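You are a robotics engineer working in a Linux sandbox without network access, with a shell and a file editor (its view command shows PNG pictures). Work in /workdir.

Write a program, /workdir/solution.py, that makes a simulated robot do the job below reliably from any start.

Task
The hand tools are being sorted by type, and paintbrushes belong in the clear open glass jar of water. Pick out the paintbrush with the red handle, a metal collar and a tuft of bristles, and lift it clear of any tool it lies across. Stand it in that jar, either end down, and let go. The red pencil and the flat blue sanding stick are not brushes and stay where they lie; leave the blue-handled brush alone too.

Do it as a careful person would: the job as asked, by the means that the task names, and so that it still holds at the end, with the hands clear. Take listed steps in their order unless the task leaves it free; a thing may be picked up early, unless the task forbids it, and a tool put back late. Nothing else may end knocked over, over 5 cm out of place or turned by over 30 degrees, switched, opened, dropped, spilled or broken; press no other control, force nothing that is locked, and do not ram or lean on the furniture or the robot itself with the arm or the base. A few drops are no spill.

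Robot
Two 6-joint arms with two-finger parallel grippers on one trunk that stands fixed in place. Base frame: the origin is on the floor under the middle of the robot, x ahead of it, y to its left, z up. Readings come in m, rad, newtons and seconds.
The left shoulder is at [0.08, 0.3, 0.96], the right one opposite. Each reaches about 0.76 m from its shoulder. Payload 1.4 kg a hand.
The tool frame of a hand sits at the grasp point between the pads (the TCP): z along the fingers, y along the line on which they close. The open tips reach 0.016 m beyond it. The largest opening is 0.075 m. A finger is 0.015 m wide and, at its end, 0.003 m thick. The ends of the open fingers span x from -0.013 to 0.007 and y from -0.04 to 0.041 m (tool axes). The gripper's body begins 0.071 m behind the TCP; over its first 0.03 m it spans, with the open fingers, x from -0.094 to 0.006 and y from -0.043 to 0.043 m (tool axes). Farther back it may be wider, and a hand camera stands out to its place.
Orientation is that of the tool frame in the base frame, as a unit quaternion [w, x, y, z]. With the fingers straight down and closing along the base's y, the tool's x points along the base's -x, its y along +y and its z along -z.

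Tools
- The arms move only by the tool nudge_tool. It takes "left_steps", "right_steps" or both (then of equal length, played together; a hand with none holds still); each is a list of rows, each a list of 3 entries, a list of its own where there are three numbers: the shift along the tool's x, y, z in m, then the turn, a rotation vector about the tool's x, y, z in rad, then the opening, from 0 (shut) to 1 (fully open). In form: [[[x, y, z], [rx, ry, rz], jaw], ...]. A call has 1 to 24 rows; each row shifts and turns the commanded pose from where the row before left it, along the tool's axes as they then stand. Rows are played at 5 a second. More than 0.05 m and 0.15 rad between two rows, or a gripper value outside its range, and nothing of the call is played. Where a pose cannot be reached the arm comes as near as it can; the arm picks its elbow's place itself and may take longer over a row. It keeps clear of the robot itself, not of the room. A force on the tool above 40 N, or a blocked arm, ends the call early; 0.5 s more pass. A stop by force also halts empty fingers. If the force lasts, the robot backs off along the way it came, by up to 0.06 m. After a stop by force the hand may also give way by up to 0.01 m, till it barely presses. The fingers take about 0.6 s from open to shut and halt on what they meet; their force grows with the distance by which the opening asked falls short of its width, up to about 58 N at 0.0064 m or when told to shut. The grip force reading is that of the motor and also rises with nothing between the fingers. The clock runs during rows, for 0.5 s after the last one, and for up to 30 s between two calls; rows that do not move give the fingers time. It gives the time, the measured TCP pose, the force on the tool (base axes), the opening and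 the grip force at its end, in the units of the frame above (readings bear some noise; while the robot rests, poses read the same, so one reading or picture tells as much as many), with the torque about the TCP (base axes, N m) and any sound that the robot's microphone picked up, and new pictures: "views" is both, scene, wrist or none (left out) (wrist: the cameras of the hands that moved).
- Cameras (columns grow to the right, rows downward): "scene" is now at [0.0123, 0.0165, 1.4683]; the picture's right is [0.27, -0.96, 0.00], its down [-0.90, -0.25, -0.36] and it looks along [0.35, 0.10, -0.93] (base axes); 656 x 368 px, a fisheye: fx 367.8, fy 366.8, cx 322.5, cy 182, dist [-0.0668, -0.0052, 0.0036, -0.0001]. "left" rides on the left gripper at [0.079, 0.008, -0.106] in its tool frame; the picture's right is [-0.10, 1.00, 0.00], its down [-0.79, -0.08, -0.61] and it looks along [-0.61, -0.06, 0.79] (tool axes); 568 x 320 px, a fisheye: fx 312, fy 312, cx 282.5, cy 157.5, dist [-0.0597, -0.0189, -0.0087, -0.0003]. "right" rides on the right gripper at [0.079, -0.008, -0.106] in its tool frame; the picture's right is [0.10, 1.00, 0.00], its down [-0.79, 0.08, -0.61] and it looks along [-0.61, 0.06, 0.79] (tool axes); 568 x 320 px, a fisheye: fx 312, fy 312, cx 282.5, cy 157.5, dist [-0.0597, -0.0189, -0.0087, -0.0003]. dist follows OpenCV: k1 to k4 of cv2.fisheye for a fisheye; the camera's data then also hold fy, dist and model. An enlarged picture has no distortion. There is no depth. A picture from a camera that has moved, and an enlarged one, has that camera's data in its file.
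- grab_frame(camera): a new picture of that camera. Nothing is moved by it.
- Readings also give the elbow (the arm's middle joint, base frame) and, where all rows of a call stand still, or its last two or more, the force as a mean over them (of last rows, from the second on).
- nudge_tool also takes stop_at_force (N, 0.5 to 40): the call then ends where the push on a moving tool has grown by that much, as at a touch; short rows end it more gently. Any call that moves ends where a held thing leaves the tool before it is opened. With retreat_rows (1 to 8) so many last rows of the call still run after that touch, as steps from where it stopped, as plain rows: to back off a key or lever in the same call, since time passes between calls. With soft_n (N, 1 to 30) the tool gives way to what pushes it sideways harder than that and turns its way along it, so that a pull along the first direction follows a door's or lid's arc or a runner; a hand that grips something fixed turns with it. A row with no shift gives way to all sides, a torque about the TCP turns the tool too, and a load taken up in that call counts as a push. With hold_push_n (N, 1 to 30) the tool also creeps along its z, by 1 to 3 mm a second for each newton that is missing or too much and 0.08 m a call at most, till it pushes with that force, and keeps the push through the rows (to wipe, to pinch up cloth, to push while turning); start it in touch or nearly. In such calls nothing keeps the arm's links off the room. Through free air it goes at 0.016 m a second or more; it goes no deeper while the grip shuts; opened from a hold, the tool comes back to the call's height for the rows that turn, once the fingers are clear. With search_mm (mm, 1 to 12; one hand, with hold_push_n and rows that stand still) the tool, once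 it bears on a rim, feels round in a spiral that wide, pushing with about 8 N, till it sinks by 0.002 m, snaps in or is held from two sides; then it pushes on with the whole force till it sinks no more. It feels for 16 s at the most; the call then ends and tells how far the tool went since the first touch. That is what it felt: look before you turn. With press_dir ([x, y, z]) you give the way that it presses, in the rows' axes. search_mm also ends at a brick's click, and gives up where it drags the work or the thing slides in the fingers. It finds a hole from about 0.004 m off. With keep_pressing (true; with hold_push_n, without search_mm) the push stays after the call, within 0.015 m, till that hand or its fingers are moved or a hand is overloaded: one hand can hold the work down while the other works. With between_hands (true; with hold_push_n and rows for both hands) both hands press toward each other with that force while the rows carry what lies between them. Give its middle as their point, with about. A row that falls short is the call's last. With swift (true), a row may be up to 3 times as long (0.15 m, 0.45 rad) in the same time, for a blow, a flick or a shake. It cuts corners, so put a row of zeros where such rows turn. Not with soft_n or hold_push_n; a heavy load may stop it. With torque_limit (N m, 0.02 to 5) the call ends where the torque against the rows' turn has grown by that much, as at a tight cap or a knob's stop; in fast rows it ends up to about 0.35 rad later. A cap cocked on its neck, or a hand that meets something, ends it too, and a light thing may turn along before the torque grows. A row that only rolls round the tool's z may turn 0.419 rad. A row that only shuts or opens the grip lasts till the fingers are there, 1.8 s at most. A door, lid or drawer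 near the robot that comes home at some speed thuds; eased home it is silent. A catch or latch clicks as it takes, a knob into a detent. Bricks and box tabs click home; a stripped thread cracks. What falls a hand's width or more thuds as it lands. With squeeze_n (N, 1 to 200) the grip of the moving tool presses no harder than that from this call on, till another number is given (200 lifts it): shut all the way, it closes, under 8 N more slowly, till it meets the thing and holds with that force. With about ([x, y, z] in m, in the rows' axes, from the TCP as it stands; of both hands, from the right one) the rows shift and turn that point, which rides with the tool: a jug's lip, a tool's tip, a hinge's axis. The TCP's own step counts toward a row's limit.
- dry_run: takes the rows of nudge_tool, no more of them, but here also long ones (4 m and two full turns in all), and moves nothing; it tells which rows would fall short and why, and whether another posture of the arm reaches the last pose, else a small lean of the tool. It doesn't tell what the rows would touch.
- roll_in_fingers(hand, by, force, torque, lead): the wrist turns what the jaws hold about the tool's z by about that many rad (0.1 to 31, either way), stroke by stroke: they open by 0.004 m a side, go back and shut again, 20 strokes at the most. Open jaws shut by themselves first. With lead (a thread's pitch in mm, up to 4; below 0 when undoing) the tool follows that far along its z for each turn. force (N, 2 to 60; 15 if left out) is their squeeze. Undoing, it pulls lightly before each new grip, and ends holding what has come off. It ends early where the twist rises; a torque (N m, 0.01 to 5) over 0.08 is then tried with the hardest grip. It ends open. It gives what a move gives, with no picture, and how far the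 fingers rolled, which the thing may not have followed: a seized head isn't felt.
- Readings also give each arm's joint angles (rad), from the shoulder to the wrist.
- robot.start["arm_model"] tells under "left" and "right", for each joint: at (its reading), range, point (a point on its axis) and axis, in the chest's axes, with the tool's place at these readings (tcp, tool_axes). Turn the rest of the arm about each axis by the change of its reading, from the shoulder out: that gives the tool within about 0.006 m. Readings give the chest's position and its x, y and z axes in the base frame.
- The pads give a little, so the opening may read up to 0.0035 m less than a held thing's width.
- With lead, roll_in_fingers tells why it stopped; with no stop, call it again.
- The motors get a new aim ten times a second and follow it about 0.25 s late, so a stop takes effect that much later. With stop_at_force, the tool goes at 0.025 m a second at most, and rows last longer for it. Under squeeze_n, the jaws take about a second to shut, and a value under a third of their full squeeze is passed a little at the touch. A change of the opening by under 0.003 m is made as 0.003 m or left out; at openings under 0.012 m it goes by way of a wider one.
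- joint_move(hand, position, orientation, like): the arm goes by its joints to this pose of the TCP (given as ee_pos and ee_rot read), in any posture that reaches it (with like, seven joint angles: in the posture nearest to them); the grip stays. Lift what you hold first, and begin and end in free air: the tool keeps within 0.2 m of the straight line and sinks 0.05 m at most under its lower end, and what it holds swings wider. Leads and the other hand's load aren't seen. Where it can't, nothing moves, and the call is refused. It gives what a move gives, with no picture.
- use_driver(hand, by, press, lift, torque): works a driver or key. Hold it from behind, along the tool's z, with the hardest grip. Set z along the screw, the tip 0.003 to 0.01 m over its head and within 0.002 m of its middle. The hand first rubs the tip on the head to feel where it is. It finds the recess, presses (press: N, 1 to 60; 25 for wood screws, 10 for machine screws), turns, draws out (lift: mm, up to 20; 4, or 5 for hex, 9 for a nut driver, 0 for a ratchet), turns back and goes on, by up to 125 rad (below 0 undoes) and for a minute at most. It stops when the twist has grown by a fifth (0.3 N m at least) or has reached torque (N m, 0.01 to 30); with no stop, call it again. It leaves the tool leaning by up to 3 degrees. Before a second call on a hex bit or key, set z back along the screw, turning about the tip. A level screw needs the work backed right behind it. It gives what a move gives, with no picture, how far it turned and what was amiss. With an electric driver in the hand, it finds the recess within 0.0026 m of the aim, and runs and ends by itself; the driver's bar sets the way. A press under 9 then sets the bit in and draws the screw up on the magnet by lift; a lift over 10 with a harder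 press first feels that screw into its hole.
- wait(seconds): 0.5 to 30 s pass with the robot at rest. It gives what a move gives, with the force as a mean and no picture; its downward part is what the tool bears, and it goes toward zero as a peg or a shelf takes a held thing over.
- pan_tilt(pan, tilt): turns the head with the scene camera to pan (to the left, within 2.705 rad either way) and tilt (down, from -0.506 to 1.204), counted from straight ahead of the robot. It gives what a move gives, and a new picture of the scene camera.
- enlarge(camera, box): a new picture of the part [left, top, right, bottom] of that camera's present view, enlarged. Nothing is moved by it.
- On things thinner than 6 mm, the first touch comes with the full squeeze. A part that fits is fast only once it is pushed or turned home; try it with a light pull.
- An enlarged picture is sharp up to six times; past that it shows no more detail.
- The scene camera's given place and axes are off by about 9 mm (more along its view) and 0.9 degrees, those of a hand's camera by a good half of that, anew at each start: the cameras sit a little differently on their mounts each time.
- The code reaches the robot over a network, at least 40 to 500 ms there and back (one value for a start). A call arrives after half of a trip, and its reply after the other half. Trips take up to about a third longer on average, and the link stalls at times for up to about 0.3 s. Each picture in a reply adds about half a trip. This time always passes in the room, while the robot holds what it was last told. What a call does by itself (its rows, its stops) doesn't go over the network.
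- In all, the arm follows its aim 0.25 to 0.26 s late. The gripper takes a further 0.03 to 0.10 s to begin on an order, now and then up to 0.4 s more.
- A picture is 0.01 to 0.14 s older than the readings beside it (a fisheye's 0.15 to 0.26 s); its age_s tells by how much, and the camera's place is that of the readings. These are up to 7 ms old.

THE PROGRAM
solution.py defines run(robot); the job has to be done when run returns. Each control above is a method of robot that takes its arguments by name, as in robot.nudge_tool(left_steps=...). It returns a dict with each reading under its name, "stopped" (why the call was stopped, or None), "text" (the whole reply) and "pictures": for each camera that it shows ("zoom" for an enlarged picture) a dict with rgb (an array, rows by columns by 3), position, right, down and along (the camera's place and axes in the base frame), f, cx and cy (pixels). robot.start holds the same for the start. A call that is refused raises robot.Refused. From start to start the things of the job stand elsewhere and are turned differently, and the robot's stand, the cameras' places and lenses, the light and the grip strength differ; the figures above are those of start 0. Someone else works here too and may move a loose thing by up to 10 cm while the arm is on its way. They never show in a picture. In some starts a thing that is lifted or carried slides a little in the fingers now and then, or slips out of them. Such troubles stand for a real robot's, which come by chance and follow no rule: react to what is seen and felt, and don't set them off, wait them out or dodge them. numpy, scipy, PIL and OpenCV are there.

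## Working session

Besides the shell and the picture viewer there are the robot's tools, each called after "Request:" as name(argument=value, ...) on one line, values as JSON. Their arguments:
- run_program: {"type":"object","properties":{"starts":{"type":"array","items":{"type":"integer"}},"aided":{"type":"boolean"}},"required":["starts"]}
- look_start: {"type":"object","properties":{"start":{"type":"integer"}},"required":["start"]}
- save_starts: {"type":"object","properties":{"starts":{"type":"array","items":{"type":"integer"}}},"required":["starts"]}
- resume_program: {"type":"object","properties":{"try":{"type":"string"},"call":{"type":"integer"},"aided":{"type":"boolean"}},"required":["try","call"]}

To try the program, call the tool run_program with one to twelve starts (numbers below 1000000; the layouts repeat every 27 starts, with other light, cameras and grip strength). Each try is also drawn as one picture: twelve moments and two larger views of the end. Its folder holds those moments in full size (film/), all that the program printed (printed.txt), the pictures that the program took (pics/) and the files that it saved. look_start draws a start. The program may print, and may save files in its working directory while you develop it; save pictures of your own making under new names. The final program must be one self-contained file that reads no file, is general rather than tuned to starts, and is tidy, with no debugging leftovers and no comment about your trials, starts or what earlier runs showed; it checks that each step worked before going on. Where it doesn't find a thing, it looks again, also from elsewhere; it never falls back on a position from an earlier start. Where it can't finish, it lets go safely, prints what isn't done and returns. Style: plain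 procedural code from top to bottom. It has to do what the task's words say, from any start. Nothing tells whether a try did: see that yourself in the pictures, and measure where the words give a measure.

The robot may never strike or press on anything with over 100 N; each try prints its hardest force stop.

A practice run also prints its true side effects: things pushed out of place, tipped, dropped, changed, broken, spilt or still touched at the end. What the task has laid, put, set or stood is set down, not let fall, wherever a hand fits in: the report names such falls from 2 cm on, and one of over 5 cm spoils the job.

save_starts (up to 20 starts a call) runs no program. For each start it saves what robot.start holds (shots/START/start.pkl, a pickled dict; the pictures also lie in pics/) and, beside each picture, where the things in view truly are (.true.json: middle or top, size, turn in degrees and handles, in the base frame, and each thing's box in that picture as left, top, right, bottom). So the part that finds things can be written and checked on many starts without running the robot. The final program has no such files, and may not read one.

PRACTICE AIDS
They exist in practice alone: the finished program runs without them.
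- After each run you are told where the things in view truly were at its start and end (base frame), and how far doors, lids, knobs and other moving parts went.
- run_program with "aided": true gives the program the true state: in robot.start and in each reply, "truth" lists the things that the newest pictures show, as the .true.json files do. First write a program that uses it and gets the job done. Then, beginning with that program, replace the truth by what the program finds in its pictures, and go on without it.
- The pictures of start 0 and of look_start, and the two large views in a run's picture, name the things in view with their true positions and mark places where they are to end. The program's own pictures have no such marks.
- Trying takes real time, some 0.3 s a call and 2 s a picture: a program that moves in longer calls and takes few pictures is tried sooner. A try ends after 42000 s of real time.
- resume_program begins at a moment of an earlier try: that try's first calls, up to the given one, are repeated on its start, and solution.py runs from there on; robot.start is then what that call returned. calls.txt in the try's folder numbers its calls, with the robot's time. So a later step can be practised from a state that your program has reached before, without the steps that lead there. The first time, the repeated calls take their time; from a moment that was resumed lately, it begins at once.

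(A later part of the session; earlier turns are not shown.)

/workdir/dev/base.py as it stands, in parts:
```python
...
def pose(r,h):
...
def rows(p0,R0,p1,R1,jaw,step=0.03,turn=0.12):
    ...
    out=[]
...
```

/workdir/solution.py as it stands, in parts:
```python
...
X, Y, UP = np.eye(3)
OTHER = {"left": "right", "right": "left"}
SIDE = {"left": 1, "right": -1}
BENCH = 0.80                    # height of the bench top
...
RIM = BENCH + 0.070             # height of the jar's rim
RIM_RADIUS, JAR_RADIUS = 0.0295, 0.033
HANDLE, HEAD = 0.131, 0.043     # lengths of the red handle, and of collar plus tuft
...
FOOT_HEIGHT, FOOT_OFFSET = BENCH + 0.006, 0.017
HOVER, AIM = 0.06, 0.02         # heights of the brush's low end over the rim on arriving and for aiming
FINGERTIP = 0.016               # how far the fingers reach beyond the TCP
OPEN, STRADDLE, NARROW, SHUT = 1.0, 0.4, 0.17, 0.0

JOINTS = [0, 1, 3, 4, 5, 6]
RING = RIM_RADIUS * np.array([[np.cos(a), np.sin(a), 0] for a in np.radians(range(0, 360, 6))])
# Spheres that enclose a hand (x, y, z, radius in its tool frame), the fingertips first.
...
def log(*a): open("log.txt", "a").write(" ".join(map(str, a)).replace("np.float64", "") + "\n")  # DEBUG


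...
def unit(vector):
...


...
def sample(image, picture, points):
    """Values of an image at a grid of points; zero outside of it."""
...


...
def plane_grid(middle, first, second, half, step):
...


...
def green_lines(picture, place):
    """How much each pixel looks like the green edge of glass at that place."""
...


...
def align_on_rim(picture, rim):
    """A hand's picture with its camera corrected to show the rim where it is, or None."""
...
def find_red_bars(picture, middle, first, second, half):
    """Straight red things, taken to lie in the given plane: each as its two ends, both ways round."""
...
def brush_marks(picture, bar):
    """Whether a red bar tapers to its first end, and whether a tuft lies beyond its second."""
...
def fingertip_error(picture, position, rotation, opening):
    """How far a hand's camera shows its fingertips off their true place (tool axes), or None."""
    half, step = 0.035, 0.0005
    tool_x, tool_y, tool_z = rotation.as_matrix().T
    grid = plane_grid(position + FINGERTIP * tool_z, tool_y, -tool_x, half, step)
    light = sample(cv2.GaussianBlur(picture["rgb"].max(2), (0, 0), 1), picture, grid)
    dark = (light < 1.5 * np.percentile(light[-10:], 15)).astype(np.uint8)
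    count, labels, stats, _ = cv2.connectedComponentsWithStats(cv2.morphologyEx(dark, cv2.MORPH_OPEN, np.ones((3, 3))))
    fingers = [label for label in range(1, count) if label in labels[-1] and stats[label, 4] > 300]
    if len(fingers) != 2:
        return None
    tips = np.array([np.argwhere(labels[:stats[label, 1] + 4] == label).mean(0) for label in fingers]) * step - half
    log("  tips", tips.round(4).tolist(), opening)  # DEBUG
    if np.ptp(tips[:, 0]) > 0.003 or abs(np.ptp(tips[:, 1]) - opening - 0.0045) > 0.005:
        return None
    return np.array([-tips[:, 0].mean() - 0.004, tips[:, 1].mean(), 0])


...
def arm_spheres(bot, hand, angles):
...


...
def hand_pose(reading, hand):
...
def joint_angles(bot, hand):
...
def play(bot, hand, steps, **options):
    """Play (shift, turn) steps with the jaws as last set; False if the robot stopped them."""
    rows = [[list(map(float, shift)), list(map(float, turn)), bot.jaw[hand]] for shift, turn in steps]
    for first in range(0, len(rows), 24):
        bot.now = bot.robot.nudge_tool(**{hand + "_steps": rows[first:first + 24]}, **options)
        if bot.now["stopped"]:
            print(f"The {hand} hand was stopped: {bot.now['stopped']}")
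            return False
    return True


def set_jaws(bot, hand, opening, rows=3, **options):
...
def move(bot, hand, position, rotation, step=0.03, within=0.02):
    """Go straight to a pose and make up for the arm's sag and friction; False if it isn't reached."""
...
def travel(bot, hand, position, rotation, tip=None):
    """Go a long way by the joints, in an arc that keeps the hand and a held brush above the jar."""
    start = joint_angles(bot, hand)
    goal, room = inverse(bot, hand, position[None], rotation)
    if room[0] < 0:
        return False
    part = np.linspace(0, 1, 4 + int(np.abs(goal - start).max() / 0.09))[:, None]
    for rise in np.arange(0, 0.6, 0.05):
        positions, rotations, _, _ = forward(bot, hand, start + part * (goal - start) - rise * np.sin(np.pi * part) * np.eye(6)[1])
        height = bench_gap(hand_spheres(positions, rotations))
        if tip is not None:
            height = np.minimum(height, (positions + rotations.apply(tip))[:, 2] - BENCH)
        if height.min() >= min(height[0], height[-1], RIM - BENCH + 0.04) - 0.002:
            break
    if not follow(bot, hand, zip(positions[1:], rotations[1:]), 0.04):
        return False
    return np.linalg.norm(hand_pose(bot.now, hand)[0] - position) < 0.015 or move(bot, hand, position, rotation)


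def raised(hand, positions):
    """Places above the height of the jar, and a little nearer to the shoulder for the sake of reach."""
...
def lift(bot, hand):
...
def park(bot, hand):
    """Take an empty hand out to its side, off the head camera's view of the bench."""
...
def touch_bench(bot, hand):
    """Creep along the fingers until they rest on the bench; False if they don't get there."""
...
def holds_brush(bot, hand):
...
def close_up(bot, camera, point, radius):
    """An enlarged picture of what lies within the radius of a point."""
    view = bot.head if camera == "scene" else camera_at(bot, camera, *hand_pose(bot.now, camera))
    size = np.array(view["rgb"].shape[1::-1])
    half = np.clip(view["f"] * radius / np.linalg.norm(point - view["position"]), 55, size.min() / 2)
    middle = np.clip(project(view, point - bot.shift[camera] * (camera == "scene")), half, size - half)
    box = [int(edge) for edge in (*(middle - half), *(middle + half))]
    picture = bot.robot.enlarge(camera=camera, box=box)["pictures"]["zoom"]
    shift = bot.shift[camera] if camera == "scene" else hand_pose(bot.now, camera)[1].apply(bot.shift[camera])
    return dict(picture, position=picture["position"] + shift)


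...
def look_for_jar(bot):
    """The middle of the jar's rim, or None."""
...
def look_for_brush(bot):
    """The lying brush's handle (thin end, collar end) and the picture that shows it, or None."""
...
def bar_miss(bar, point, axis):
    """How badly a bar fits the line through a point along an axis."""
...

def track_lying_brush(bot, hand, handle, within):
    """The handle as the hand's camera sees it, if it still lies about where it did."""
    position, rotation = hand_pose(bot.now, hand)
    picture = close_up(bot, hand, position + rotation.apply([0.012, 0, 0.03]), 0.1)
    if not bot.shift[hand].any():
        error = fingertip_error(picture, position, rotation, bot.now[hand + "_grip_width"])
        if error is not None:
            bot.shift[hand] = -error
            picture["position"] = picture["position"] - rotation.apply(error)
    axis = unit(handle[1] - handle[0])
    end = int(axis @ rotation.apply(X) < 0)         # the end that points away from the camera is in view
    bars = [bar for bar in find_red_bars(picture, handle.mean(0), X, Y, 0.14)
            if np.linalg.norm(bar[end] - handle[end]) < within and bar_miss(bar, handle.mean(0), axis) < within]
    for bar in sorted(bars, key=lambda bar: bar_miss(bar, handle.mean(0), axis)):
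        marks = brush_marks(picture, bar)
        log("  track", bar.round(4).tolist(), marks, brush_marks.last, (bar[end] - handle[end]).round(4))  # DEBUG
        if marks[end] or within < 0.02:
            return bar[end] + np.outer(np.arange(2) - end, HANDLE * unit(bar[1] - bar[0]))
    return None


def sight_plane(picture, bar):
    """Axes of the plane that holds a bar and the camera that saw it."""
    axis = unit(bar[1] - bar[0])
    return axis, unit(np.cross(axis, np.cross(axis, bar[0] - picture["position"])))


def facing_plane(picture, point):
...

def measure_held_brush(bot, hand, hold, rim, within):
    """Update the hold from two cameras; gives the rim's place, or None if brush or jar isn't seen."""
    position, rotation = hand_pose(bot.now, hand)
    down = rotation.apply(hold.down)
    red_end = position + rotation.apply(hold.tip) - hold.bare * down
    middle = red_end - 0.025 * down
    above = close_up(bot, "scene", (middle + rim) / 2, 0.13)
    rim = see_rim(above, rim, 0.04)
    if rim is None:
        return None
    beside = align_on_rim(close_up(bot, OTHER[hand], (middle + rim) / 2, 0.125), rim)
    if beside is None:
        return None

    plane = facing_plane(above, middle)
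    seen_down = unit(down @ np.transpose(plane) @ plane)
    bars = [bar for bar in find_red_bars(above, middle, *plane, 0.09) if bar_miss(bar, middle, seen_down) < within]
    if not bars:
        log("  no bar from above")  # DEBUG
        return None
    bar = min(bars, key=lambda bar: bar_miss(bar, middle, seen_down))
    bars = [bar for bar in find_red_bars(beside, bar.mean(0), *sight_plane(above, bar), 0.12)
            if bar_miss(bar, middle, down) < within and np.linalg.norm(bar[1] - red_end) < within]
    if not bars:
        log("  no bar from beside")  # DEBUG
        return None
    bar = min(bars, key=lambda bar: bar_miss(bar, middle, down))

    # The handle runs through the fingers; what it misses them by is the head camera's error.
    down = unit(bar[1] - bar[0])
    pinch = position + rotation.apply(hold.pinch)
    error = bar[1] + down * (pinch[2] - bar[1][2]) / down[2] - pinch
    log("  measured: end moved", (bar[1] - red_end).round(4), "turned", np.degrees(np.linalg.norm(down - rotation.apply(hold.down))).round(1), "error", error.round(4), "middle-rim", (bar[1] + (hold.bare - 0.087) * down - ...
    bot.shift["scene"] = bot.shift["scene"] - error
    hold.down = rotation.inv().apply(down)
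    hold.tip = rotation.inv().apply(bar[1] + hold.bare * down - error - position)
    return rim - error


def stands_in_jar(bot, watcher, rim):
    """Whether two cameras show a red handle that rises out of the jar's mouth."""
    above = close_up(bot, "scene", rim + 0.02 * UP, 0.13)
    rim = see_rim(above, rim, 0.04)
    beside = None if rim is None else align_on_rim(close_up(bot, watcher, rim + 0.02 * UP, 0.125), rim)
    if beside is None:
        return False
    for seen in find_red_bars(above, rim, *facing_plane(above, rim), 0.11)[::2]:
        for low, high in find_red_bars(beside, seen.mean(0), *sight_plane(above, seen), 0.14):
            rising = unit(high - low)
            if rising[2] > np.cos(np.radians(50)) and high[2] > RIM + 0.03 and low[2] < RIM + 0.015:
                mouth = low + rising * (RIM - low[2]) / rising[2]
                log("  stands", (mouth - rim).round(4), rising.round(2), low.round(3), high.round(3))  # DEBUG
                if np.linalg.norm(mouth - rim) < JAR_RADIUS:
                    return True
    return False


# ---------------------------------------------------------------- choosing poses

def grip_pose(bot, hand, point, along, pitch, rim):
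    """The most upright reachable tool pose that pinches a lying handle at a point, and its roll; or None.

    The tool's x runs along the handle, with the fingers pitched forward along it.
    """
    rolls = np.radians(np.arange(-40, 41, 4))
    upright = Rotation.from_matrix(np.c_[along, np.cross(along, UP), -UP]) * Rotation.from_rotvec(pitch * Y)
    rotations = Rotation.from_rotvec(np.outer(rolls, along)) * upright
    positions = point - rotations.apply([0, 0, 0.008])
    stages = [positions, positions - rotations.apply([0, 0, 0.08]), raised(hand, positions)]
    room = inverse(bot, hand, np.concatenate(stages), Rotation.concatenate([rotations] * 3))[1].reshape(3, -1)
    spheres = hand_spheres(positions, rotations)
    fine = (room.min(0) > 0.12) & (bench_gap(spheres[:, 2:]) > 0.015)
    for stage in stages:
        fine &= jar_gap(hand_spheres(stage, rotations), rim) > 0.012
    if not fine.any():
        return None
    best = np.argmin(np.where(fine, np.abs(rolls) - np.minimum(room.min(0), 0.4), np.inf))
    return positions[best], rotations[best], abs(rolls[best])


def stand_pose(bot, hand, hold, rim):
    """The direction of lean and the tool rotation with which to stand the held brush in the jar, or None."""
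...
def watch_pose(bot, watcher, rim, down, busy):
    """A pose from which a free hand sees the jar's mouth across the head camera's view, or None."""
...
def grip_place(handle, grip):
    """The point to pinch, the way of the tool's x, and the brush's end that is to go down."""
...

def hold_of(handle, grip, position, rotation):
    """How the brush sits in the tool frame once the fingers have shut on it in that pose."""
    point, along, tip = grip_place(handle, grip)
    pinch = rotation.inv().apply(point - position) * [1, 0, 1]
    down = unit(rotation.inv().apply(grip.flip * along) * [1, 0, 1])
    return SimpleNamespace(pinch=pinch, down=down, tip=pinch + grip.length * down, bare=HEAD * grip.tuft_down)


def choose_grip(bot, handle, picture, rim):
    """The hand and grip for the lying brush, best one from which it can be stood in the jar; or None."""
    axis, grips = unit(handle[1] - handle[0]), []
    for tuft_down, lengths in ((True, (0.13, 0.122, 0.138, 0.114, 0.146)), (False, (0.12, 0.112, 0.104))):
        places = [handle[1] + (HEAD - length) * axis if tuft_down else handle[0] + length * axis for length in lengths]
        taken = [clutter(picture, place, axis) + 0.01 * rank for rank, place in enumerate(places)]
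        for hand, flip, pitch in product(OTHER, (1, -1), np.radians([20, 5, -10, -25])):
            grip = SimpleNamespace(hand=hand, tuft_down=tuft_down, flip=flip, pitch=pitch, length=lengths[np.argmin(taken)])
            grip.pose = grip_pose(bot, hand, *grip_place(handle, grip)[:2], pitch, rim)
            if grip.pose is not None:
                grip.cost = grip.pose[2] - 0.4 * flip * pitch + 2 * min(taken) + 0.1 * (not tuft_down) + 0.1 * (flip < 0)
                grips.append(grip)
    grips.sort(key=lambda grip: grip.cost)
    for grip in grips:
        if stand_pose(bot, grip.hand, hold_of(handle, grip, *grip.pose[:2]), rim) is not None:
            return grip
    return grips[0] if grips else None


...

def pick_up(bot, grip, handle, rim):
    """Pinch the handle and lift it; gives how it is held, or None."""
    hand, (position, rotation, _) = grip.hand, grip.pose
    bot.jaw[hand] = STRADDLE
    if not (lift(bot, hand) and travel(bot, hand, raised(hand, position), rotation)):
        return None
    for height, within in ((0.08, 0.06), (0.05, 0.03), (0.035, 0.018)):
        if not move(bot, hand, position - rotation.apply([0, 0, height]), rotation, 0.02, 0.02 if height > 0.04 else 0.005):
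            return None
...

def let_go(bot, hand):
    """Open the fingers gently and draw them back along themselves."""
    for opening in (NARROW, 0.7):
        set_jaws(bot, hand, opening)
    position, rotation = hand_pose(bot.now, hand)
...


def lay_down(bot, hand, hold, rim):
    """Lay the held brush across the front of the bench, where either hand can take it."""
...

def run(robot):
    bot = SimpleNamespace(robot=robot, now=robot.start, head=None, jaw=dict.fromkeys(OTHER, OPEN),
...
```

View /workdir/m.png

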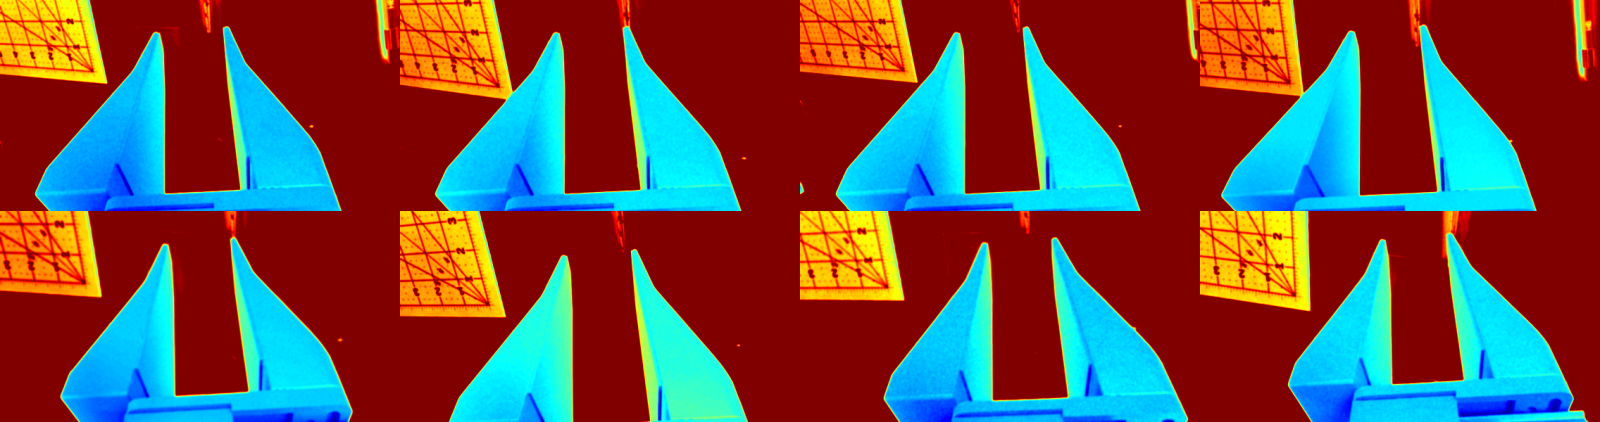

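```bash
cd /workdir; cp solution.py dev/sol_v1.py; python3 - <<'E'
s=open('solution.py').read()
def rep(a,b,n=1):
    global s
    assert s.count(a)>=1,a
    s=s.replace(a,b) if n==0 else s.replace(a,b,n)
def between(a,b,new):
    global s
    i=s.index(a); j=s.index(b,i) if b else len(s)
    s=s[:i]+new+s[j:]
rep("OPEN, STRADDLE, NARROW, SHUT = 1.0, 0.4, 0.17, 0.0","OPEN, WIDE, STRADDLE, NARROW, SHUT = 1.0, 0.6, 0.4, 0.17, 0.0")
rep("FINGERTIP = 0.016               # how far the fingers reach beyond the TCP","FINGERTIP, PINCH = 0.016, 0.008  # how far beyond the TCP the fingers end, and hold the handle")
rep("point - rotations.apply([0, 0, 0.008])","point - rotations.apply([0, 0, PINCH])")
rep("""    half, step = 0.035, 0.0005
""","""    half, step = 0.055, 0.0005
""")
rep("grid = plane_grid(position + FINGERTIP * tool_z, tool_y, -tool_x, half, step)","grid = plane_grid(position + FINGERTIP * tool_z, tool_y, -tool_x, half, step)[:-40]")
rep("RIM - BENCH + 0.04) - 0.002","RIM - BENCH + 0.09) - 0.002")
rep("return dict(picture, position=picture[\"position\"] + shift)","return dict(picture, position=picture[\"position\"] + shift, box=box)")

between("def track_lying_brush","def sight_plane",'''def track_lying_brush(bot, hand, handle):
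    """The handle as the hand's camera sees it, if it still lies about where it did; or None."""
    position, rotation = hand_pose(bot.now, hand)
    picture = close_up(bot, hand, position + rotation.apply([0.012, 0, 0.03]), 0.1)
    if not bot.shift[hand].any():
        error = fingertip_error(picture, position, rotation, bot.now[hand + "_grip_width"])
        if error is not None:
            bot.shift[hand] = -error
            picture["position"] = picture["position"] - rotation.apply(error)
    middle, axis = handle.mean(0), unit(handle[1] - handle[0])
    end = int(axis @ rotation.apply(X) < 0)         # the end that points away from the camera is in view
    bars = [bar for bar in find_red_bars(picture, middle, X, Y, 0.14) if unit(bar[1] - bar[0]) @ axis > 0.97]
    for bar in sorted(bars, key=lambda bar: bar_miss(bar, middle, axis)):
        direction = unit(bar[1] - bar[0])
        log("  track", bar.round(4).tolist(), brush_marks(picture, bar), brush_marks.last, (bar[end] - handle[end]).round(4))  # DEBUG
        if brush_marks(picture, bar)[end] and np.linalg.norm(bar[end] - handle[end]) < 0.06:
            return bar[end] + np.outer(np.arange(2) - end, HANDLE * direction)
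        if bar_miss(bar, middle, axis) < 0.03 and np.linalg.norm(bar[end] - handle[end]) < 0.045:
            return bar[0] + np.outer((handle - bar[0]) @ direction, direction)      # a finger hides the end
    return None


''')
rep('''"""Update the hold from two cameras; gives the rim's place, or None if brush or jar isn't seen."""''','''"""Update the hold from two cameras; gives the rim's place and the side view, or None."""''')
rep("def measure_held_brush(bot, hand, hold, rim, within):","def measure_held_brush(bot, hand, hold, rim):")
rep("bar_miss(bar, middle, seen_down) < within]","bar_miss(bar, middle, seen_down) < 0.07]")
rep("if bar_miss(bar, middle, down) < within and np.linalg.norm(bar[1] - red_end) < within]","if bar_miss(bar, middle, down) < 0.07 and np.linalg.norm(bar[1] - red_end) < 0.07]")
rep("    return rim - error\n","    return rim - error, dict(beside, position=beside[\"position\"] - error)\n")

between("def stands_in_jar","# ---------------------------------------------------------------- choosing poses",'''def held_in_jar(bot, hand, hold, rim, earlier):
    """Whether the side view shows the jar unmoved since the earlier picture, and the handle in its mouth."""
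    zoom = bot.robot.enlarge(camera=OTHER[hand], box=earlier["box"])["pictures"]["zoom"]
    picture = dict(earlier, rgb=zoom["rgb"])
    before, now = (sample(green_lines(view, rim), view, rim + RING[None]).mean() for view in (earlier, picture))
    plane = facing_plane(picture, rim)
    down = unit(hand_pose(bot.now, hand)[1].apply(hold.down) @ np.transpose(plane) @ plane)
    log("  held_in_jar", round(float(before), 2), round(float(now), 2), [round(bar_miss(bar, rim, down), 4) for bar in find_red_bars(picture, rim, *plane, 0.08)])  # DEBUG
    return now > 0.4 * before and any(bar_miss(bar, rim, down) < JAR_RADIUS
                                      for bar in find_red_bars(picture, rim, *plane, 0.08))


''')

between("def hold_of","def choose_grip",'''def hold_of(handle, grip, position, rotation):
    """How the brush sits in the tool frame once the fingers have shut on it in that pose."""
    point, along, _ = grip_place(handle, grip)
    pinch = np.array([rotation.inv().apply(point - position)[0], 0, PINCH])
    down = unit(rotation.inv().apply(grip.flip * along) * [1, 0, 1])
    return SimpleNamespace(pinch=pinch, down=down, tip=pinch + grip.length * down, bare=HEAD * grip.tuft_down)


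''')
rep("def choose_grip(bot, handle, picture, rim):","def choose_grip(bot, handle, picture, rim):")
rep('''                grips.append(grip)
''','''                grip.cost += 0.3 * bot.failed.count((hand, tuft_down, flip, pitch))
                grips.append(grip)
''')

between("def pick_up","def let_go",'''def centre_over_brush(bot, grip, handle):
    """Guide the open fingers to just above the handle; gives the handle as the hand sees it, or None."""
    rotation = grip.pose[1]
    for height, within in ((0.08, 0.02), (0.05, 0.02)) + ((0.035, 0.005),) * 4:
        point = grip_place(handle, grip)[0]
        if not move(bot, grip.hand, point - rotation.apply([0, 0, PINCH + height]), rotation, 0.02, within):
            return None
        handle = track_lying_brush(bot, grip.hand, handle)
        if handle is None or height < 0.04 and np.linalg.norm(grip_place(handle, grip)[0] - point) < 0.006:
            return handle
    return None


def pick_up(bot, grip, handle):
    """Pinch the handle and lift it clear; gives how it is held, or None."""
    hand, (position, rotation, _) = grip.hand, grip.pose
    bot.jaw[hand] = WIDE
    if not (lift(bot, hand) and travel(bot, hand, raised(hand, position), rotation)):
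        return None
    handle = centre_over_brush(bot, grip, handle)
    if handle is None:
        print("The brush isn't where it was seen, or can't be reached there.")
        return None
    bot.jaw[hand] = STRADDLE
    above = grip_place(handle, grip)[0] - rotation.apply([0, 0, PINCH + 0.028])
    if not (move(bot, hand, above, rotation, 0.01, 0.004) and touch_bench(bot, hand)):
        return None

    # With the fingertips on the bench, the handle lies just below the TCP, whatever height that reads.
    position, rotation = hand_pose(bot.now, hand)
    handle[:, 2] = position[2] - 0.011
    handle = track_lying_brush(bot, hand, handle)
    log("  between", None if handle is None else rotation.inv().apply(grip_place(handle, grip)[0] - position).round(4))  # DEBUG
    if handle is None or abs(rotation.inv().apply(grip_place(handle, grip)[0] - position)[1]) > 0.013:
        print("The handle isn't between the fingers.")
        return None

    # A leaning hand rises off the bench as it shuts, so it is lowered again half way.
    set_jaws(bot, hand, NARROW)
    set_jaws(bot, hand, NARROW, 6, hold_push_n=3)
    set_jaws(bot, hand, SHUT)
    hold = hold_of(handle, grip, *hand_pose(bot.now, hand))
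    log("  shut", bot.now[hand + "_grip_width"], hand_pose(bot.now, hand)[0], hold.pinch.round(4))  # DEBUG
    if holds_brush(bot, hand) and lift(bot, hand) and holds_brush(bot, hand):
        return hold
    print("The fingers didn't lift the brush.")
    return hold if holds_brush(bot, hand) else None


def aim_at_jar(bot, hand, hold):
    """Hang the brush over the jar's mouth; gives the rim, the side view and the direction of lean, or None."""
    rim = look_for_jar(bot)
    stand = None if rim is None else stand_pose(bot, hand, hold, rim)
    if stand is None:
        return None
    lean, rotation, spheres = stand
    down = rotation.apply(hold.down)
    watch = watch_pose(bot, OTHER[hand], rim, down, spheres)
    if watch is None or not (lift(bot, OTHER[hand]) and travel(bot, OTHER[hand], *watch)):
        return None
    if not (holds_brush(bot, hand) and travel(bot, hand, rim + HOVER * UP - rotation.apply(hold.tip), rotation, hold.tip)):
        return None
    for look in range(6):
        seen = measure_held_brush(bot, hand, hold, rim) if holds_brush(bot, hand) else None
        if seen is None:
            return None
        rim = seen[0]
        position, rotation = hand_pose(bot.now, hand)
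        turn = Rotation.align_vectors([down], [rotation.apply(hold.down)])[0]
        goal = rim + AIM * UP
        if look and np.linalg.norm(position + rotation.apply(hold.tip) - goal) < 0.008 and turn.magnitude() < 0.07:
            return *seen, lean
        if not move(bot, hand, goal - (turn * rotation).apply(hold.tip), turn * rotation, 0.015, 0.005):
            return None
    return None


def lower_into_jar(bot, hand, hold, rim, beside, lean):
    """Bring the brush's low end down to the jar's bottom; if that fails, draw it out again."""
    top, rotation = hand_pose(bot.now, hand)
    foot = np.r_[rim[:2], FOOT_HEIGHT] - FOOT_OFFSET * lean
    for tip, within in ((rim - 0.008 * lean - 0.02 * UP, 0.006), (foot + 0.008 * UP, 0.006), (foot, 0.004)):
        if not (move(bot, hand, tip - rotation.apply(hold.tip), rotation, 0.008, within)
                and holds_brush(bot, hand) and held_in_jar(bot, hand, hold, rim, beside)):
            if holds_brush(bot, hand):
                move(bot, hand, top + 0.02 * UP, rotation, 0.01)
            return False
    log("  lowered", [(t["name"], t["centre"], t["foot_top_z"]) for t in (bot.robot.grab_frame(camera=OTHER[hand]).get("truth") or []) if t["name"] in ("red paintbrush", "rinse jar")])  # DEBUG
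    return True


''')

between("def run(robot)",None,'''def put_in_jar(bot, hand, hold, rim):
    """Stand the held brush in the jar and let go; where that can't be done, lay it down again."""
    for _ in range(3):
        aim = aim_at_jar(bot, hand, hold)
        if aim is not None and lower_into_jar(bot, hand, hold, *aim) or not holds_brush(bot, hand):
            let_go(bot, hand)
            return
        print("The brush couldn't be guided into the jar; looking again.")
        park(bot, OTHER[hand])
        aside = Rotation.from_matrix(np.c_[-SIDE[hand] * Y, -SIDE[hand] * X, -UP])
        travel(bot, hand, np.array([0.5, 0.32 * SIDE[hand], RIM + 0.07]), aside, hold.tip)
        if not holds_brush(bot, hand):
            return
    lay_down(bot, hand, hold, rim)


def stands_in_jar(bot, rim):
    """Whether the head's camera and a hand's together show a red handle that rises out of the jar's mouth."""
    above = close_up(bot, "scene", rim + 0.02 * UP, 0.13)
    bars = [bar for bar in find_red_bars(above, rim, *facing_plane(above, rim), 0.11)[::2]
            if np.linalg.norm(np.linspace(*bar) - rim, axis=1).min() < JAR_RADIUS]
    for seen, watcher in product(bars, ("right", "left")):
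        busy = arm_spheres(bot, OTHER[watcher], joint_angles(bot, OTHER[watcher])[None])[0]
        watch = watch_pose(bot, watcher, rim, unit(seen[1] - seen[0]), busy)
        if watch is None:
            continue
        travel(bot, watcher, *watch)
        beside = align_on_rim(close_up(bot, watcher, rim + 0.02 * UP, 0.125), rim)
        park(bot, watcher)
        for low, high in [] if beside is None else find_red_bars(beside, seen.mean(0), *sight_plane(above, seen), 0.14):
            rising = unit(high - low)
            if rising[2] > np.cos(np.radians(50)) and high[2] > RIM + 0.03 and low[2] < RIM + 0.015:
                mouth = low + rising * (RIM - low[2]) / rising[2]
                log("  stands", (mouth - rim).round(4), rising.round(2), low.round(3), high.round(3))  # DEBUG
                if np.linalg.norm(mouth - rim) < JAR_RADIUS:
                    return True
    return False


def run(robot):
    bot = SimpleNamespace(robot=robot, now=robot.start, head=None, jaw=dict.fromkeys(OTHER, OPEN), failed=[],
                          shift={camera: np.zeros(3) for camera in ("scene", *OTHER)})
    trouble, misses = "the brush could not be stood in the jar", 0
    for attempt in range(ATTEMPTS + 1):
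        rim = look_for_jar(bot)
        if attempt and rim is not None and stands_in_jar(bot, rim):
            print("The red brush stands in the jar.")
            return
        if attempt == ATTEMPTS:
            break
        found = None if rim is None else look_for_brush(bot)
        grip = None if found is None else choose_grip(bot, *found, rim)
        log("grip", grip and {k: v for k, v in vars(grip).items() if k != "pose"}, grip and grip.pose[2])  # DEBUG
        if grip is None:
            misses += 1
            if misses == 3:
                trouble = "the jar wasn't found" if rim is None else "the brush wasn't found within reach"
                break
        else:
            hold = pick_up(bot, grip, found[0])
            if hold is not None:
                put_in_jar(bot, grip.hand, hold, rim)
            else:
                bot.failed.append((grip.hand, grip.tuft_down, grip.flip, grip.pitch))
                set_jaws(bot, grip.hand, STRADDLE)
        for hand in OTHER:
            park(bot, hand)
    print(f"Not done: {trouble}.")
''')
rep("\nJOINTS = [","ATTEMPTS = 8\n\nJOINTS = [")
open('solution.py','w').write(s)
E
python3 -c "import solution"; sed -n 18,36p solution.py
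```

```text
SIDE = {"left": 1, "right": -1}

BENCH = 0.80                    # height of the bench top
LYING = BENCH + 0.007           # height of the axis of a brush that lies there
RIM = BENCH + 0.070             # height of the jar's rim
RIM_RADIUS, JAR_RADIUS = 0.0295, 0.033
HANDLE, HEAD = 0.131, 0.043     # lengths of the red handle, and of collar plus tuft

LEAN = np.radians(27)           # the brush is set down leaning, close to how it will rest
FOOT_HEIGHT, FOOT_OFFSET = BENCH + 0.006, 0.017
HOVER, AIM = 0.06, 0.02         # heights of the brush's low end over the rim on arriving and for aiming
FINGERTIP, PINCH = 0.016, 0.008  # how far beyond the TCP the fingers end, and hold the handle
OPEN, WIDE, STRADDLE, NARROW, SHUT = 1.0, 0.6, 0.4, 0.17, 0.0
ATTEMPTS = 8

JOINTS = [0, 1, 3, 4, 5, 6]
RING = RIM_RADIUS * np.array([[np.cos(a), np.sin(a), 0] for a in np.radians(range(0, 360, 6))])
# Spheres that enclose a hand (x, y, z, radius in its tool frame), the fingertips first.
HAND = np.array([
```

Request:
run_program(starts=[49,48,54,55,56,57,58,59])

```text
start 49: the program ran to its end; ended at 78 s after 60 calls; force stops 0; side effects: none; picture: runs/009_start49/film.png
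truly, at the start (base frame, m): red paintbrush middle [0.62, 0.098, 0.809], turned -90.0 degrees; rinse jar middle [0.625, -0.192, 0.836], turned -148.0 degrees; pencil middle [0.51, 0.12, 0.804], turned -80.0 degrees; sanding stick middle [0.62, 0.1, 0.803], turned -20.0 degrees
truly, at the end (base frame, m): red paintbrush middle [0.617, -0.169, 0.873], turned -79.0 degrees; rinse jar middle [0.625, -0.192, 0.836], turned -148.0 degrees; pencil middle [0.51, 0.12, 0.804], turned -80.0 degrees
truly, parts that move: airbrush power button slides from 0 (shut) to 2 (open) mm: -0 at the start, -0 to -0 on the way, -0 at the end; airbrush trigger slides from 0 (shut) to 4 (open) mm: -0 at the start, -0 to -0 on the way, -0 at the end; tweezers leg turns from 4 (shut) to 0 (open) degrees: 4.2 at the start, 4.2 to 4.2 on the way, 4.2 at the end
The red brush stands in the jar.

start 48: the program ran to its end; ended at 73 s after 52 calls; force stops 0; side effects: none; picture: runs/009_start48/film.png
truly, at the start (base frame, m): red paintbrush middle [0.62, 0.098, 0.809], turned -90.0 degrees; rinse jar middle [0.526, -0.171, 0.836], turned 4.0 degrees; pencil middle [0.51, 0.12, 0.804], turned -80.0 degrees; sanding stick middle [0.62, 0.1, 0.803], turned -20.0 degrees
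truly, at the end (base frame, m): red paintbrush middle [0.544, -0.155, 0.873], turned -137.0 degrees; rinse jar middle [0.526, -0.171, 0.836], turned 4.0 degrees; pencil middle [0.51, 0.12, 0.804], turned -80.0 degrees
The red brush stands in the jar.

start 54: the program ran to its end; ended at 73 s after 51 calls; force stops 0; side effects: none; picture: runs/009_start54/film.png
truly, at the start (base frame, m): red paintbrush middle [0.62, 0.098, 0.809], turned -90.0 degrees; rinse jar middle [0.549, -0.056, 0.836], turned 69.0 degrees; pencil middle [0.51, 0.12, 0.804], turned -80.0 degrees; sanding stick middle [0.62, 0.1, 0.803], turned -20.0 degrees
truly, at the end (base frame, m): red paintbrush middle [0.572, -0.051, 0.873], turned -165.0 degrees; rinse jar middle [0.549, -0.056, 0.836], turned 69.0 degrees; pencil middle [0.51, 0.12, 0.804], turned -80.0 degrees
The red brush stands in the jar.

start 55: the program ran to its end; ended at 80 s after 53 calls; force stops 0; side effects: none; picture: runs/009_start55/film.png
truly, at the start (base frame, m): red paintbrush middle [0.57, 0.098, 0.809], turned -90.0 degrees; rinse jar middle [0.47, -0.061, 0.836], turned -45.0 degrees; pencil middle [0.46, 0.12, 0.804], turned -80.0 degrees; sanding stick middle [0.57, 0.1, 0.803], turned -20.0 degrees; lilac tape piece middle [0.812, -0.281, 0.807], its own corners [[0.79, -0.264, 0.813], [0.791, -0.3, 0.812], [0.836, -0.298, 0.806], [0.834, -0.262, 0.806]], 100% lying open; lilac tape piece middle [0.813, -0.33, 0.807], its own corners [[0.793, -0.31, 0.812], [0.79, -0.346, 0.813], [0.835, -0.35, 0.806], [0.837, -0.314, 0.806]], 100% lying open; lilac tape piece middle [0.811, -0.378, 0.807], its own corners [[0.789, -0.361, 0.813], [0.79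, -0.397, 0.813], [0.835, -0.395, 0.806], [0.833, -0.359, 0.806]], 100% lying open
truly, at the end (base frame, m): red paintbrush middle [0.494, -0.063, 0.873], turned 172.0 degrees; rinse jar middle [0.47, -0.061, 0.836], turned -45.0 degrees; pencil middle [0.46, 0.12, 0.804], turned -80.0 degrees; sanding stick middle [0.57, 0.1, 0.803], turned -20.0 degrees
The red brush stands in the jar.

start 56: the program ran to its end; ended at 80 s after 56 calls; force stops 0; side effects: none; picture: runs/009_start56/film.png
truly, at the start (base frame, m): red paintbrush middle [0.62, 0.148, 0.809], turned -90.0 degrees; rinse jar middle [0.675, -0.086, 0.836], turned 140.0 degrees; pencil middle [0.51, 0.17, 0.804], turned -80.0 degrees; sanding stick middle [0.62, 0.15, 0.803], turned -20.0 degrees
truly, at the end (base frame, m): red paintbrush middle [0.664, -0.064, 0.873], turned -74.0 degrees; rinse jar middle [0.675, -0.086, 0.836], turned 140.0 degrees; pencil middle [0.51, 0.17, 0.804], turned -80.0 degrees; sanding stick middle [0.62, 0.15, 0.803], turned -20.0 degrees
truly, parts that move: airbrush power button slides from 0 (shut) to 2 (open) mm: -0 at the start, -0 to -0 on the way, -0 at the end; airbrush trigger slides from 0 (shut) to 4 (open) mm: -0 at the start, -0 to -0 on the way, -0 at the end; tweezers leg turns from 4 (shut) to 0 (open) degrees: 4.2 at the start, 4.2 to 4.2 on the way, 4.2 at the end
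The red brush stands in the jar.

start 57: the program ran to its end; ended at 104 s after 72 calls; force stops 0; side effects: none; picture: runs/009_start57/film.png
truly, at the start (base frame, m): red paintbrush middle [0.62, 0.098, 0.809], turned -90.0 degrees; rinse jar middle [0.506, -0.091, 0.836], turned 151.0 degrees; pencil middle [0.51, 0.12, 0.804], turned -80.0 degrees; sanding stick middle [0.62, 0.1, 0.803], turned -20.0 degrees
truly, at the end (base frame, m): red paintbrush middle [0.484, -0.1, 0.873], turned 24.0 degrees; rinse jar middle [0.506, -0.091, 0.836], turned 151.0 degrees; pencil middle [0.51, 0.12, 0.804], turned -80.0 degrees; sanding stick middle [0.62, 0.1, 0.803], turned -20.0 degrees
The brush isn't where it was seen, or can't be reached there.
The red brush stands in the jar.

start 58: the program ran to its end; ended at 94 s after 56 calls; force stops 0; side effects: none; picture: runs/009_start58/film.png
truly, at the start (base frame, m): red paintbrush middle [0.62, 0.148, 0.809], turned -90.0 degrees; rinse jar middle [0.481, -0.055, 0.836], turned 163.0 degrees; pencil middle [0.51, 0.17, 0.804], turned -80.0 degrees; sanding stick middle [0.62, 0.15, 0.803], turned -20.0 degrees
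truly, at the end (base frame, m): red paintbrush middle [0.505, -0.051, 0.873], turned -169.0 degrees; rinse jar middle [0.481, -0.055, 0.836], turned 163.0 degrees; pencil middle [0.51, 0.17, 0.804], turned -80.0 degrees; sanding stick middle [0.62, 0.15, 0.803], turned -20.0 degrees
The red brush stands in the jar.

start 59: the program ran to its end; ended at 76 s after 52 calls; force stops 0; side effects: none; picture: runs/009_start59/film.png
truly, at the start (base frame, m): red paintbrush middle [0.62, 0.148, 0.809], turned -90.0 degrees; rinse jar middle [0.589, -0.162, 0.836], turned -14.0 degrees; pencil middle [0.51, 0.17, 0.804], turned -80.0 degrees; sanding stick middle [0.62, 0.15, 0.803], turned -20.0 degrees
truly, at the end (base frame, m): red paintbrush middle [0.605, -0.144, 0.873], turned -125.0 degrees; rinse jar middle [0.589, -0.162, 0.836], turned -14.0 degrees; pencil middle [0.51, 0.17, 0.804], turned -80.0 degrees; sanding stick middle [0.62, 0.15, 0.803], turned -20.0 degrees
truly, parts that move: airbrush power button slides from 0 (shut) to 2 (open) mm: -0 at the start, -0 to -0 on the way, -0 at the end; tweezers leg turns from 4 (shut) to 0 (open) degrees: 4.2 at the start, 4.2 to 4.2 on the way, 4.2 at the end
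The red brush stands in the jar.
```

```bash
cd /workdir; cut -c1-190 runs/009_start57/log.txt | grep -v "  bar"; grep -h held_in runs/009_*/log.txt | cut -c14-100 | paste - - -
```

```text
  rim [ 0.494 -0.088  0.87 ] 0.88
  stand left [0.94 0.34 0.  ] [ 0.31 -0.87 -0.38] room 0.82 view 0.036 broadside 0.87 gap 0.041
grip {'hand': 'left', 'tuft_down': True, 'flip': 1, 'pitch': (0.3490658503988659), 'length': 0.13, 'cost': (0.0)} 0.13962634015954636
  move left 12.1 [0.5878 0.1659 0.8895] [-0.0017 -0.005   0.0006] 0.0059
  tips [[-0.0091, -0.025], [-0.0091, 0.0269]] 0.0451
  track [[0.6217, 0.1869, 0.807], [0.6251, 0.0713, 0.807]] (True, False) ((6.0), (12.0), 0.0) [0.0212 0.0017 0.    ]
  move left 13.5 [0.6164 0.1635 0.8581] [ 0.0015  0.001  -0.0029] 0.0037
  track [[0.6221, 0.1873, 0.807], [0.6249, 0.0794, 0.807]] (True, False) ((6.0), (12.0), 0.0) [0.0004 0.0003 0.    ]
  move left 14.7 [0.6189 0.1605 0.8515] [0.0017 0.0027 0.0045] 0.006
  move left 15.6 [0.612  0.1577 0.8291] [-0.0052 -0.0001 -0.0179] 0.0219
  move left 16.4 [0.6171 0.1563 0.8506] [-0.0001 -0.0015  0.0036] 0.0052
  move left 17.3 [0.622  0.1567 0.8638] [ 0.0048 -0.0011  0.0168] 0.0208
  rim [ 0.494 -0.088  0.87 ] 0.85
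  stand left [-0.94 -0.34  0.  ] [-0.04 -0.78 -0.63] room 0.26 view 0.005 broadside 0.32 gap 0.034
grip {'hand': 'left', 'tuft_down': True, 'flip': -1, 'pitch': (-0.4363323129985824), 'length': 0.13, 'cost': (0.1349065850398866)} 0.20943951023931956
  move left 37.4 [0.5849 0.1739 0.8852] [ 0.0007 -0.0043  0.0002] 0.0051
  track [[0.6223, 0.1879, 0.807], [0.6266, 0.0437, 0.807]] (True, False) ((6.0), (13.0), -0.15) [ 0.0221 -0.0109  0.    ]
  move left 38.8 [0.6127 0.1679 0.8606] [0.0007 0.0016 0.0022] 0.0042
  track [[0.6211, 0.1865, 0.807], [0.6253, 0.0387, 0.807]] (True, False) ((6.0), (12.0), -0.18) [-0.0009 -0.0164  0.    ]
  move left 40.0 [0.616  0.1616 0.8451] [ 0.0023  0.0016 -0.    ] 0.0036
  track [[0.6213, 0.1822, 0.807], [0.6245, 0.0303, 0.807]] (True, False) ((6.0), (12.0), -0.21) [-0.0003 -0.0248  0.    ]
  move left 41.3 [0.6153 0.155  0.8361] [ 0.0004 -0.0021 -0.0028] 0.0042
  move left 42.2 [0.6128 0.1562 0.8304] [-0.0021 -0.0009 -0.0085] 0.0101
  move left 43.1 [0.6139 0.1569 0.8377] [-0.001  -0.0002 -0.0012] 0.0023
  touch [0.6236 0.1421 0.8217] [ 0.0097 -0.0148 -0.016 ] [-7.8, 2.9, -0.1]
  touch [0.624  0.1416 0.8212] [ 0.0004 -0.0005 -0.0005] [-7.5, 2.4, 3.6]
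  track [[0.6191, 0.1864, 0.8102], [0.6225, 0.0373, 0.8102]] (True, False) ((6.0), (11.0), -0.21) [-0.0015 -0.0178  0.    ]
  between [ 0.0047 -0.0062  0.0087]
  shut 0.0044 [0.6313 0.1366 0.8185] [0.0077 0.     0.008 ]
  rim [ 0.494 -0.088  0.87 ] 0.85
  stand left [-0.94 -0.34  0.  ] [-0.04 -0.77 -0.63] room 0.27 view 0.002 broadside 0.32 gap 0.029
  watch right [70. 20.] room 0.67 view 0.050 crossing 0.80 apart 0.087
  rim [ 0.494 -0.088  0.87 ] 0.87
  align 0.57 [ 1.29 -0.8  -0.15  0.39  1.29]
  measured: end moved [-0.0038  0.0112 -0.0084] turned 6.3 error [-0.0126 -0.001   0.    ] middle-rim [-0.042  -0.0047  0.126 ] [ 0.454  0.265 -0.851] 
  move left 71.5 [ 0.4441 -0.1024  1.0339] [-0.0056 -0.0031  0.017 ] 0.0208
  move left 72.6 [ 0.4506 -0.0998  1.0141] [ 0.0009 -0.0005 -0.0028] 0.0033
  rim [ 0.5076 -0.087   0.87  ] 0.8
  align 0.57 [ 0.1  -1.01 -0.64  0.32  1.12]
  measured: end moved [-0.0015  0.0013  0.0018] turned 1.1 error [0.0008 0.0003 0.    ] middle-rim [-0.0383 -0.0133  0.0966] [ 0.41   0.169 -0.896] 
  move left 75.3 [ 0.4604 -0.0993  0.9744] [-0.0003 -0.0008 -0.001 ] 0.0018
  held_in_jar 0.59 0.55 [(0.1629), (0.0037), (0.175), (0.0569)]
  move left 77.3 [ 0.4693 -0.0946  0.939 ] [ 0.0001  0.0008 -0.0004] 0.0014
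  held_in_jar 0.59 0.51 [(0.1701), (0.0128), (0.1746), (0.0571)]
  move left 78.7 [ 0.4695 -0.0954  0.9303] [ 0.0003 -0.     -0.0011] 0.0019
  held_in_jar 0.59 0.51 [(0.1728), (0.0159), (0.175), (0.056)]
  lowered []
  rim [ 0.506 -0.087  0.87 ] 0.81
  watch right [40. 20.] room 0.85 view 0.032 crossing 0.56 apart 0.492
  align 0.47 [ 0.72 -1.05  1.06  0.49  1.39]
  stands [-0.0198 -0.0035  0.    ] [-0.56 -0.22  0.8 ] [ 0.488 -0.09   0.868] [ 0.43  -0.112  0.949]
 0.49 0.39 [(0.1643), (0.0045)]	 0.49 0.41 [(0.1662), (0.0066)]	 0.49 0.41 [(0.167), (0.0074)]
 0.69 0.64 [(0.1603), (0.0004)]	 0.69 0.66 [(0.166), (0.006)]	 0.69 0.65 [(0.1667), (0.0068)]
 0.54 0.52 [(0.1604), (0.0008), (0.1842), (0.1403)]	 0.54 0.5 [(0.1647), (0.0048), (0.1846), (0.1397)]	 0.54 0.52 [(0.1686), (0.0089), (0.1848), (0.1397)]
 0.62 0.53 [(0.1622), (0.003), (0.1582), (0.1473)]	 0.62 0.52 [(0.1647), (0.0053), (0.1583), (0.1472)]	 0.62 0.52 [(0.1691), (0.0091), (0.158), (0.1472), (0.1714), (0.0143)]
 0.7 0.65 [(0.1604), (0.0005)]	 0.7 0.56 [(0.1672), (0.0077)]	 0.7 0.54 [(0.1677), (0.0085)]
 0.59 0.55 [(0.1629), (0.0037), (0.175), (0.0569)]	 0.59 0.51 [(0.1701), (0.0128), (0.1746), (0.0571)]	 0.59 0.51 [(0.1728), (0.0159), (0.175), (0.056)]
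 0.58 0.54 [(0.1633), (0.0041), (0.1315), (0.1102)]	 0.58 0.53 [(0.1704), (0.0114), (0.1315), (0.1103)]	 0.58 0.54 [(0.1722), (0.0129), (0.1312), (0.1105)]
 0.61 0.56 [(0.1608), (0.0013)]	 0.61 0.56 [(0.163), (0.0034)]	 0.61 0.55 [(0.1636), (0.0044)]
```

View /workdir/runs/009_start57/film.png

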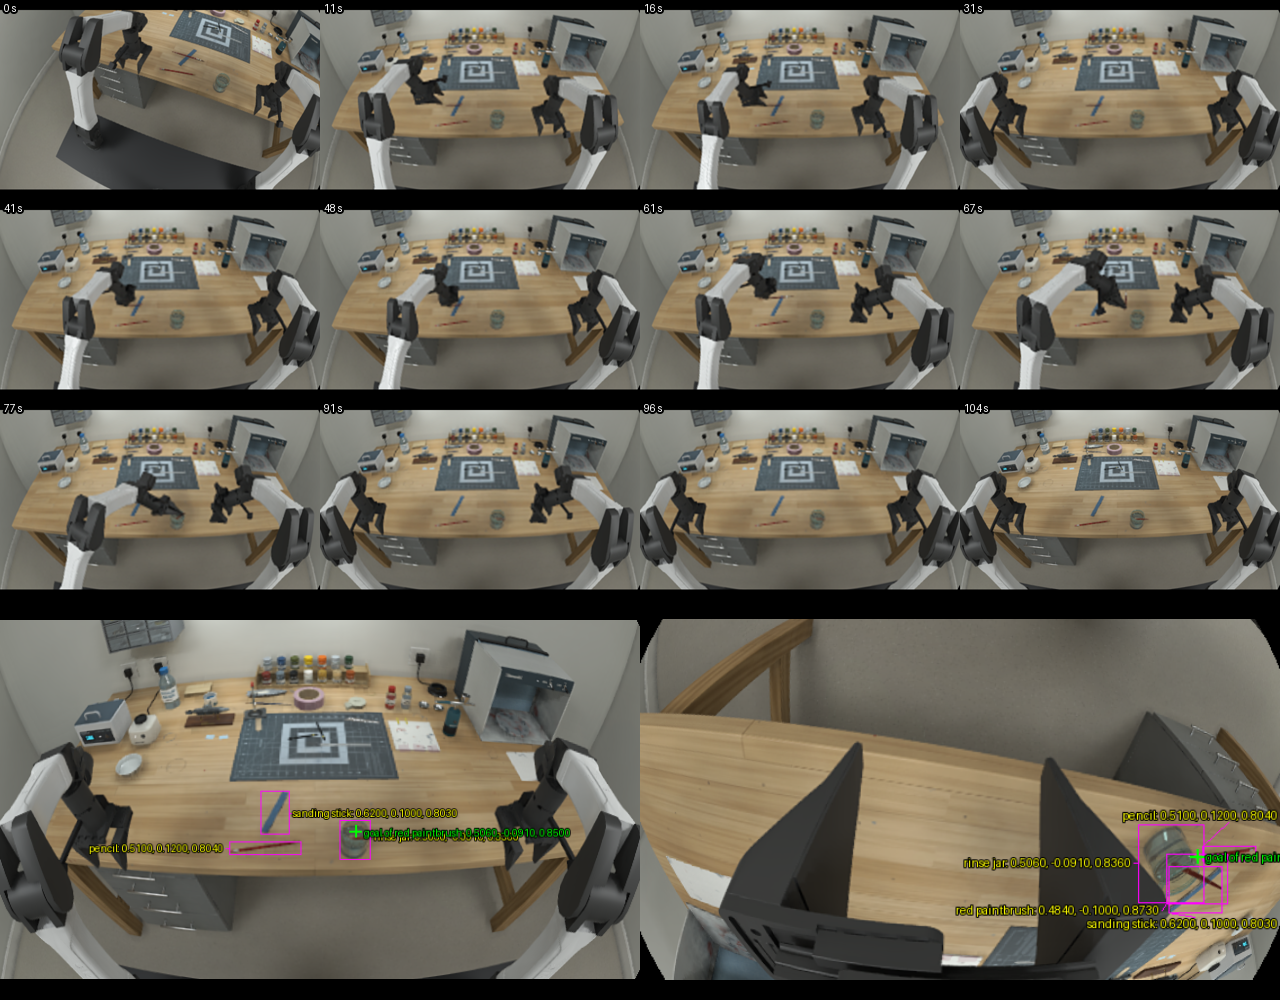

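```bash
cd /workdir; python3 - <<'E'
s=open('solution.py').read()
s=s.replace('''        if bot.now["stopped"]:
''','''        __import__("pickle").dump((hand, rows[first:first + 24], options, {k: v for k, v in bot.now.items() if k != "pictures"}), open("moves.pkl", "ab"))  # DEBUG
        if bot.now["stopped"]:
''',1)
open('solution.py','w').write(s)
E
cat runs/009_start57/calls.txt | sed -n 8,16p
```

```text
8 12.1 s nudge_tool
9 12.2 s enlarge
10 13.5 s nudge_tool
11 13.7 s enlarge
12 14.7 s nudge_tool
13 15.6 s nudge_tool
14 16.4 s nudge_tool
15 17.3 s nudge_tool
16 18.8 s nudge_tool
```

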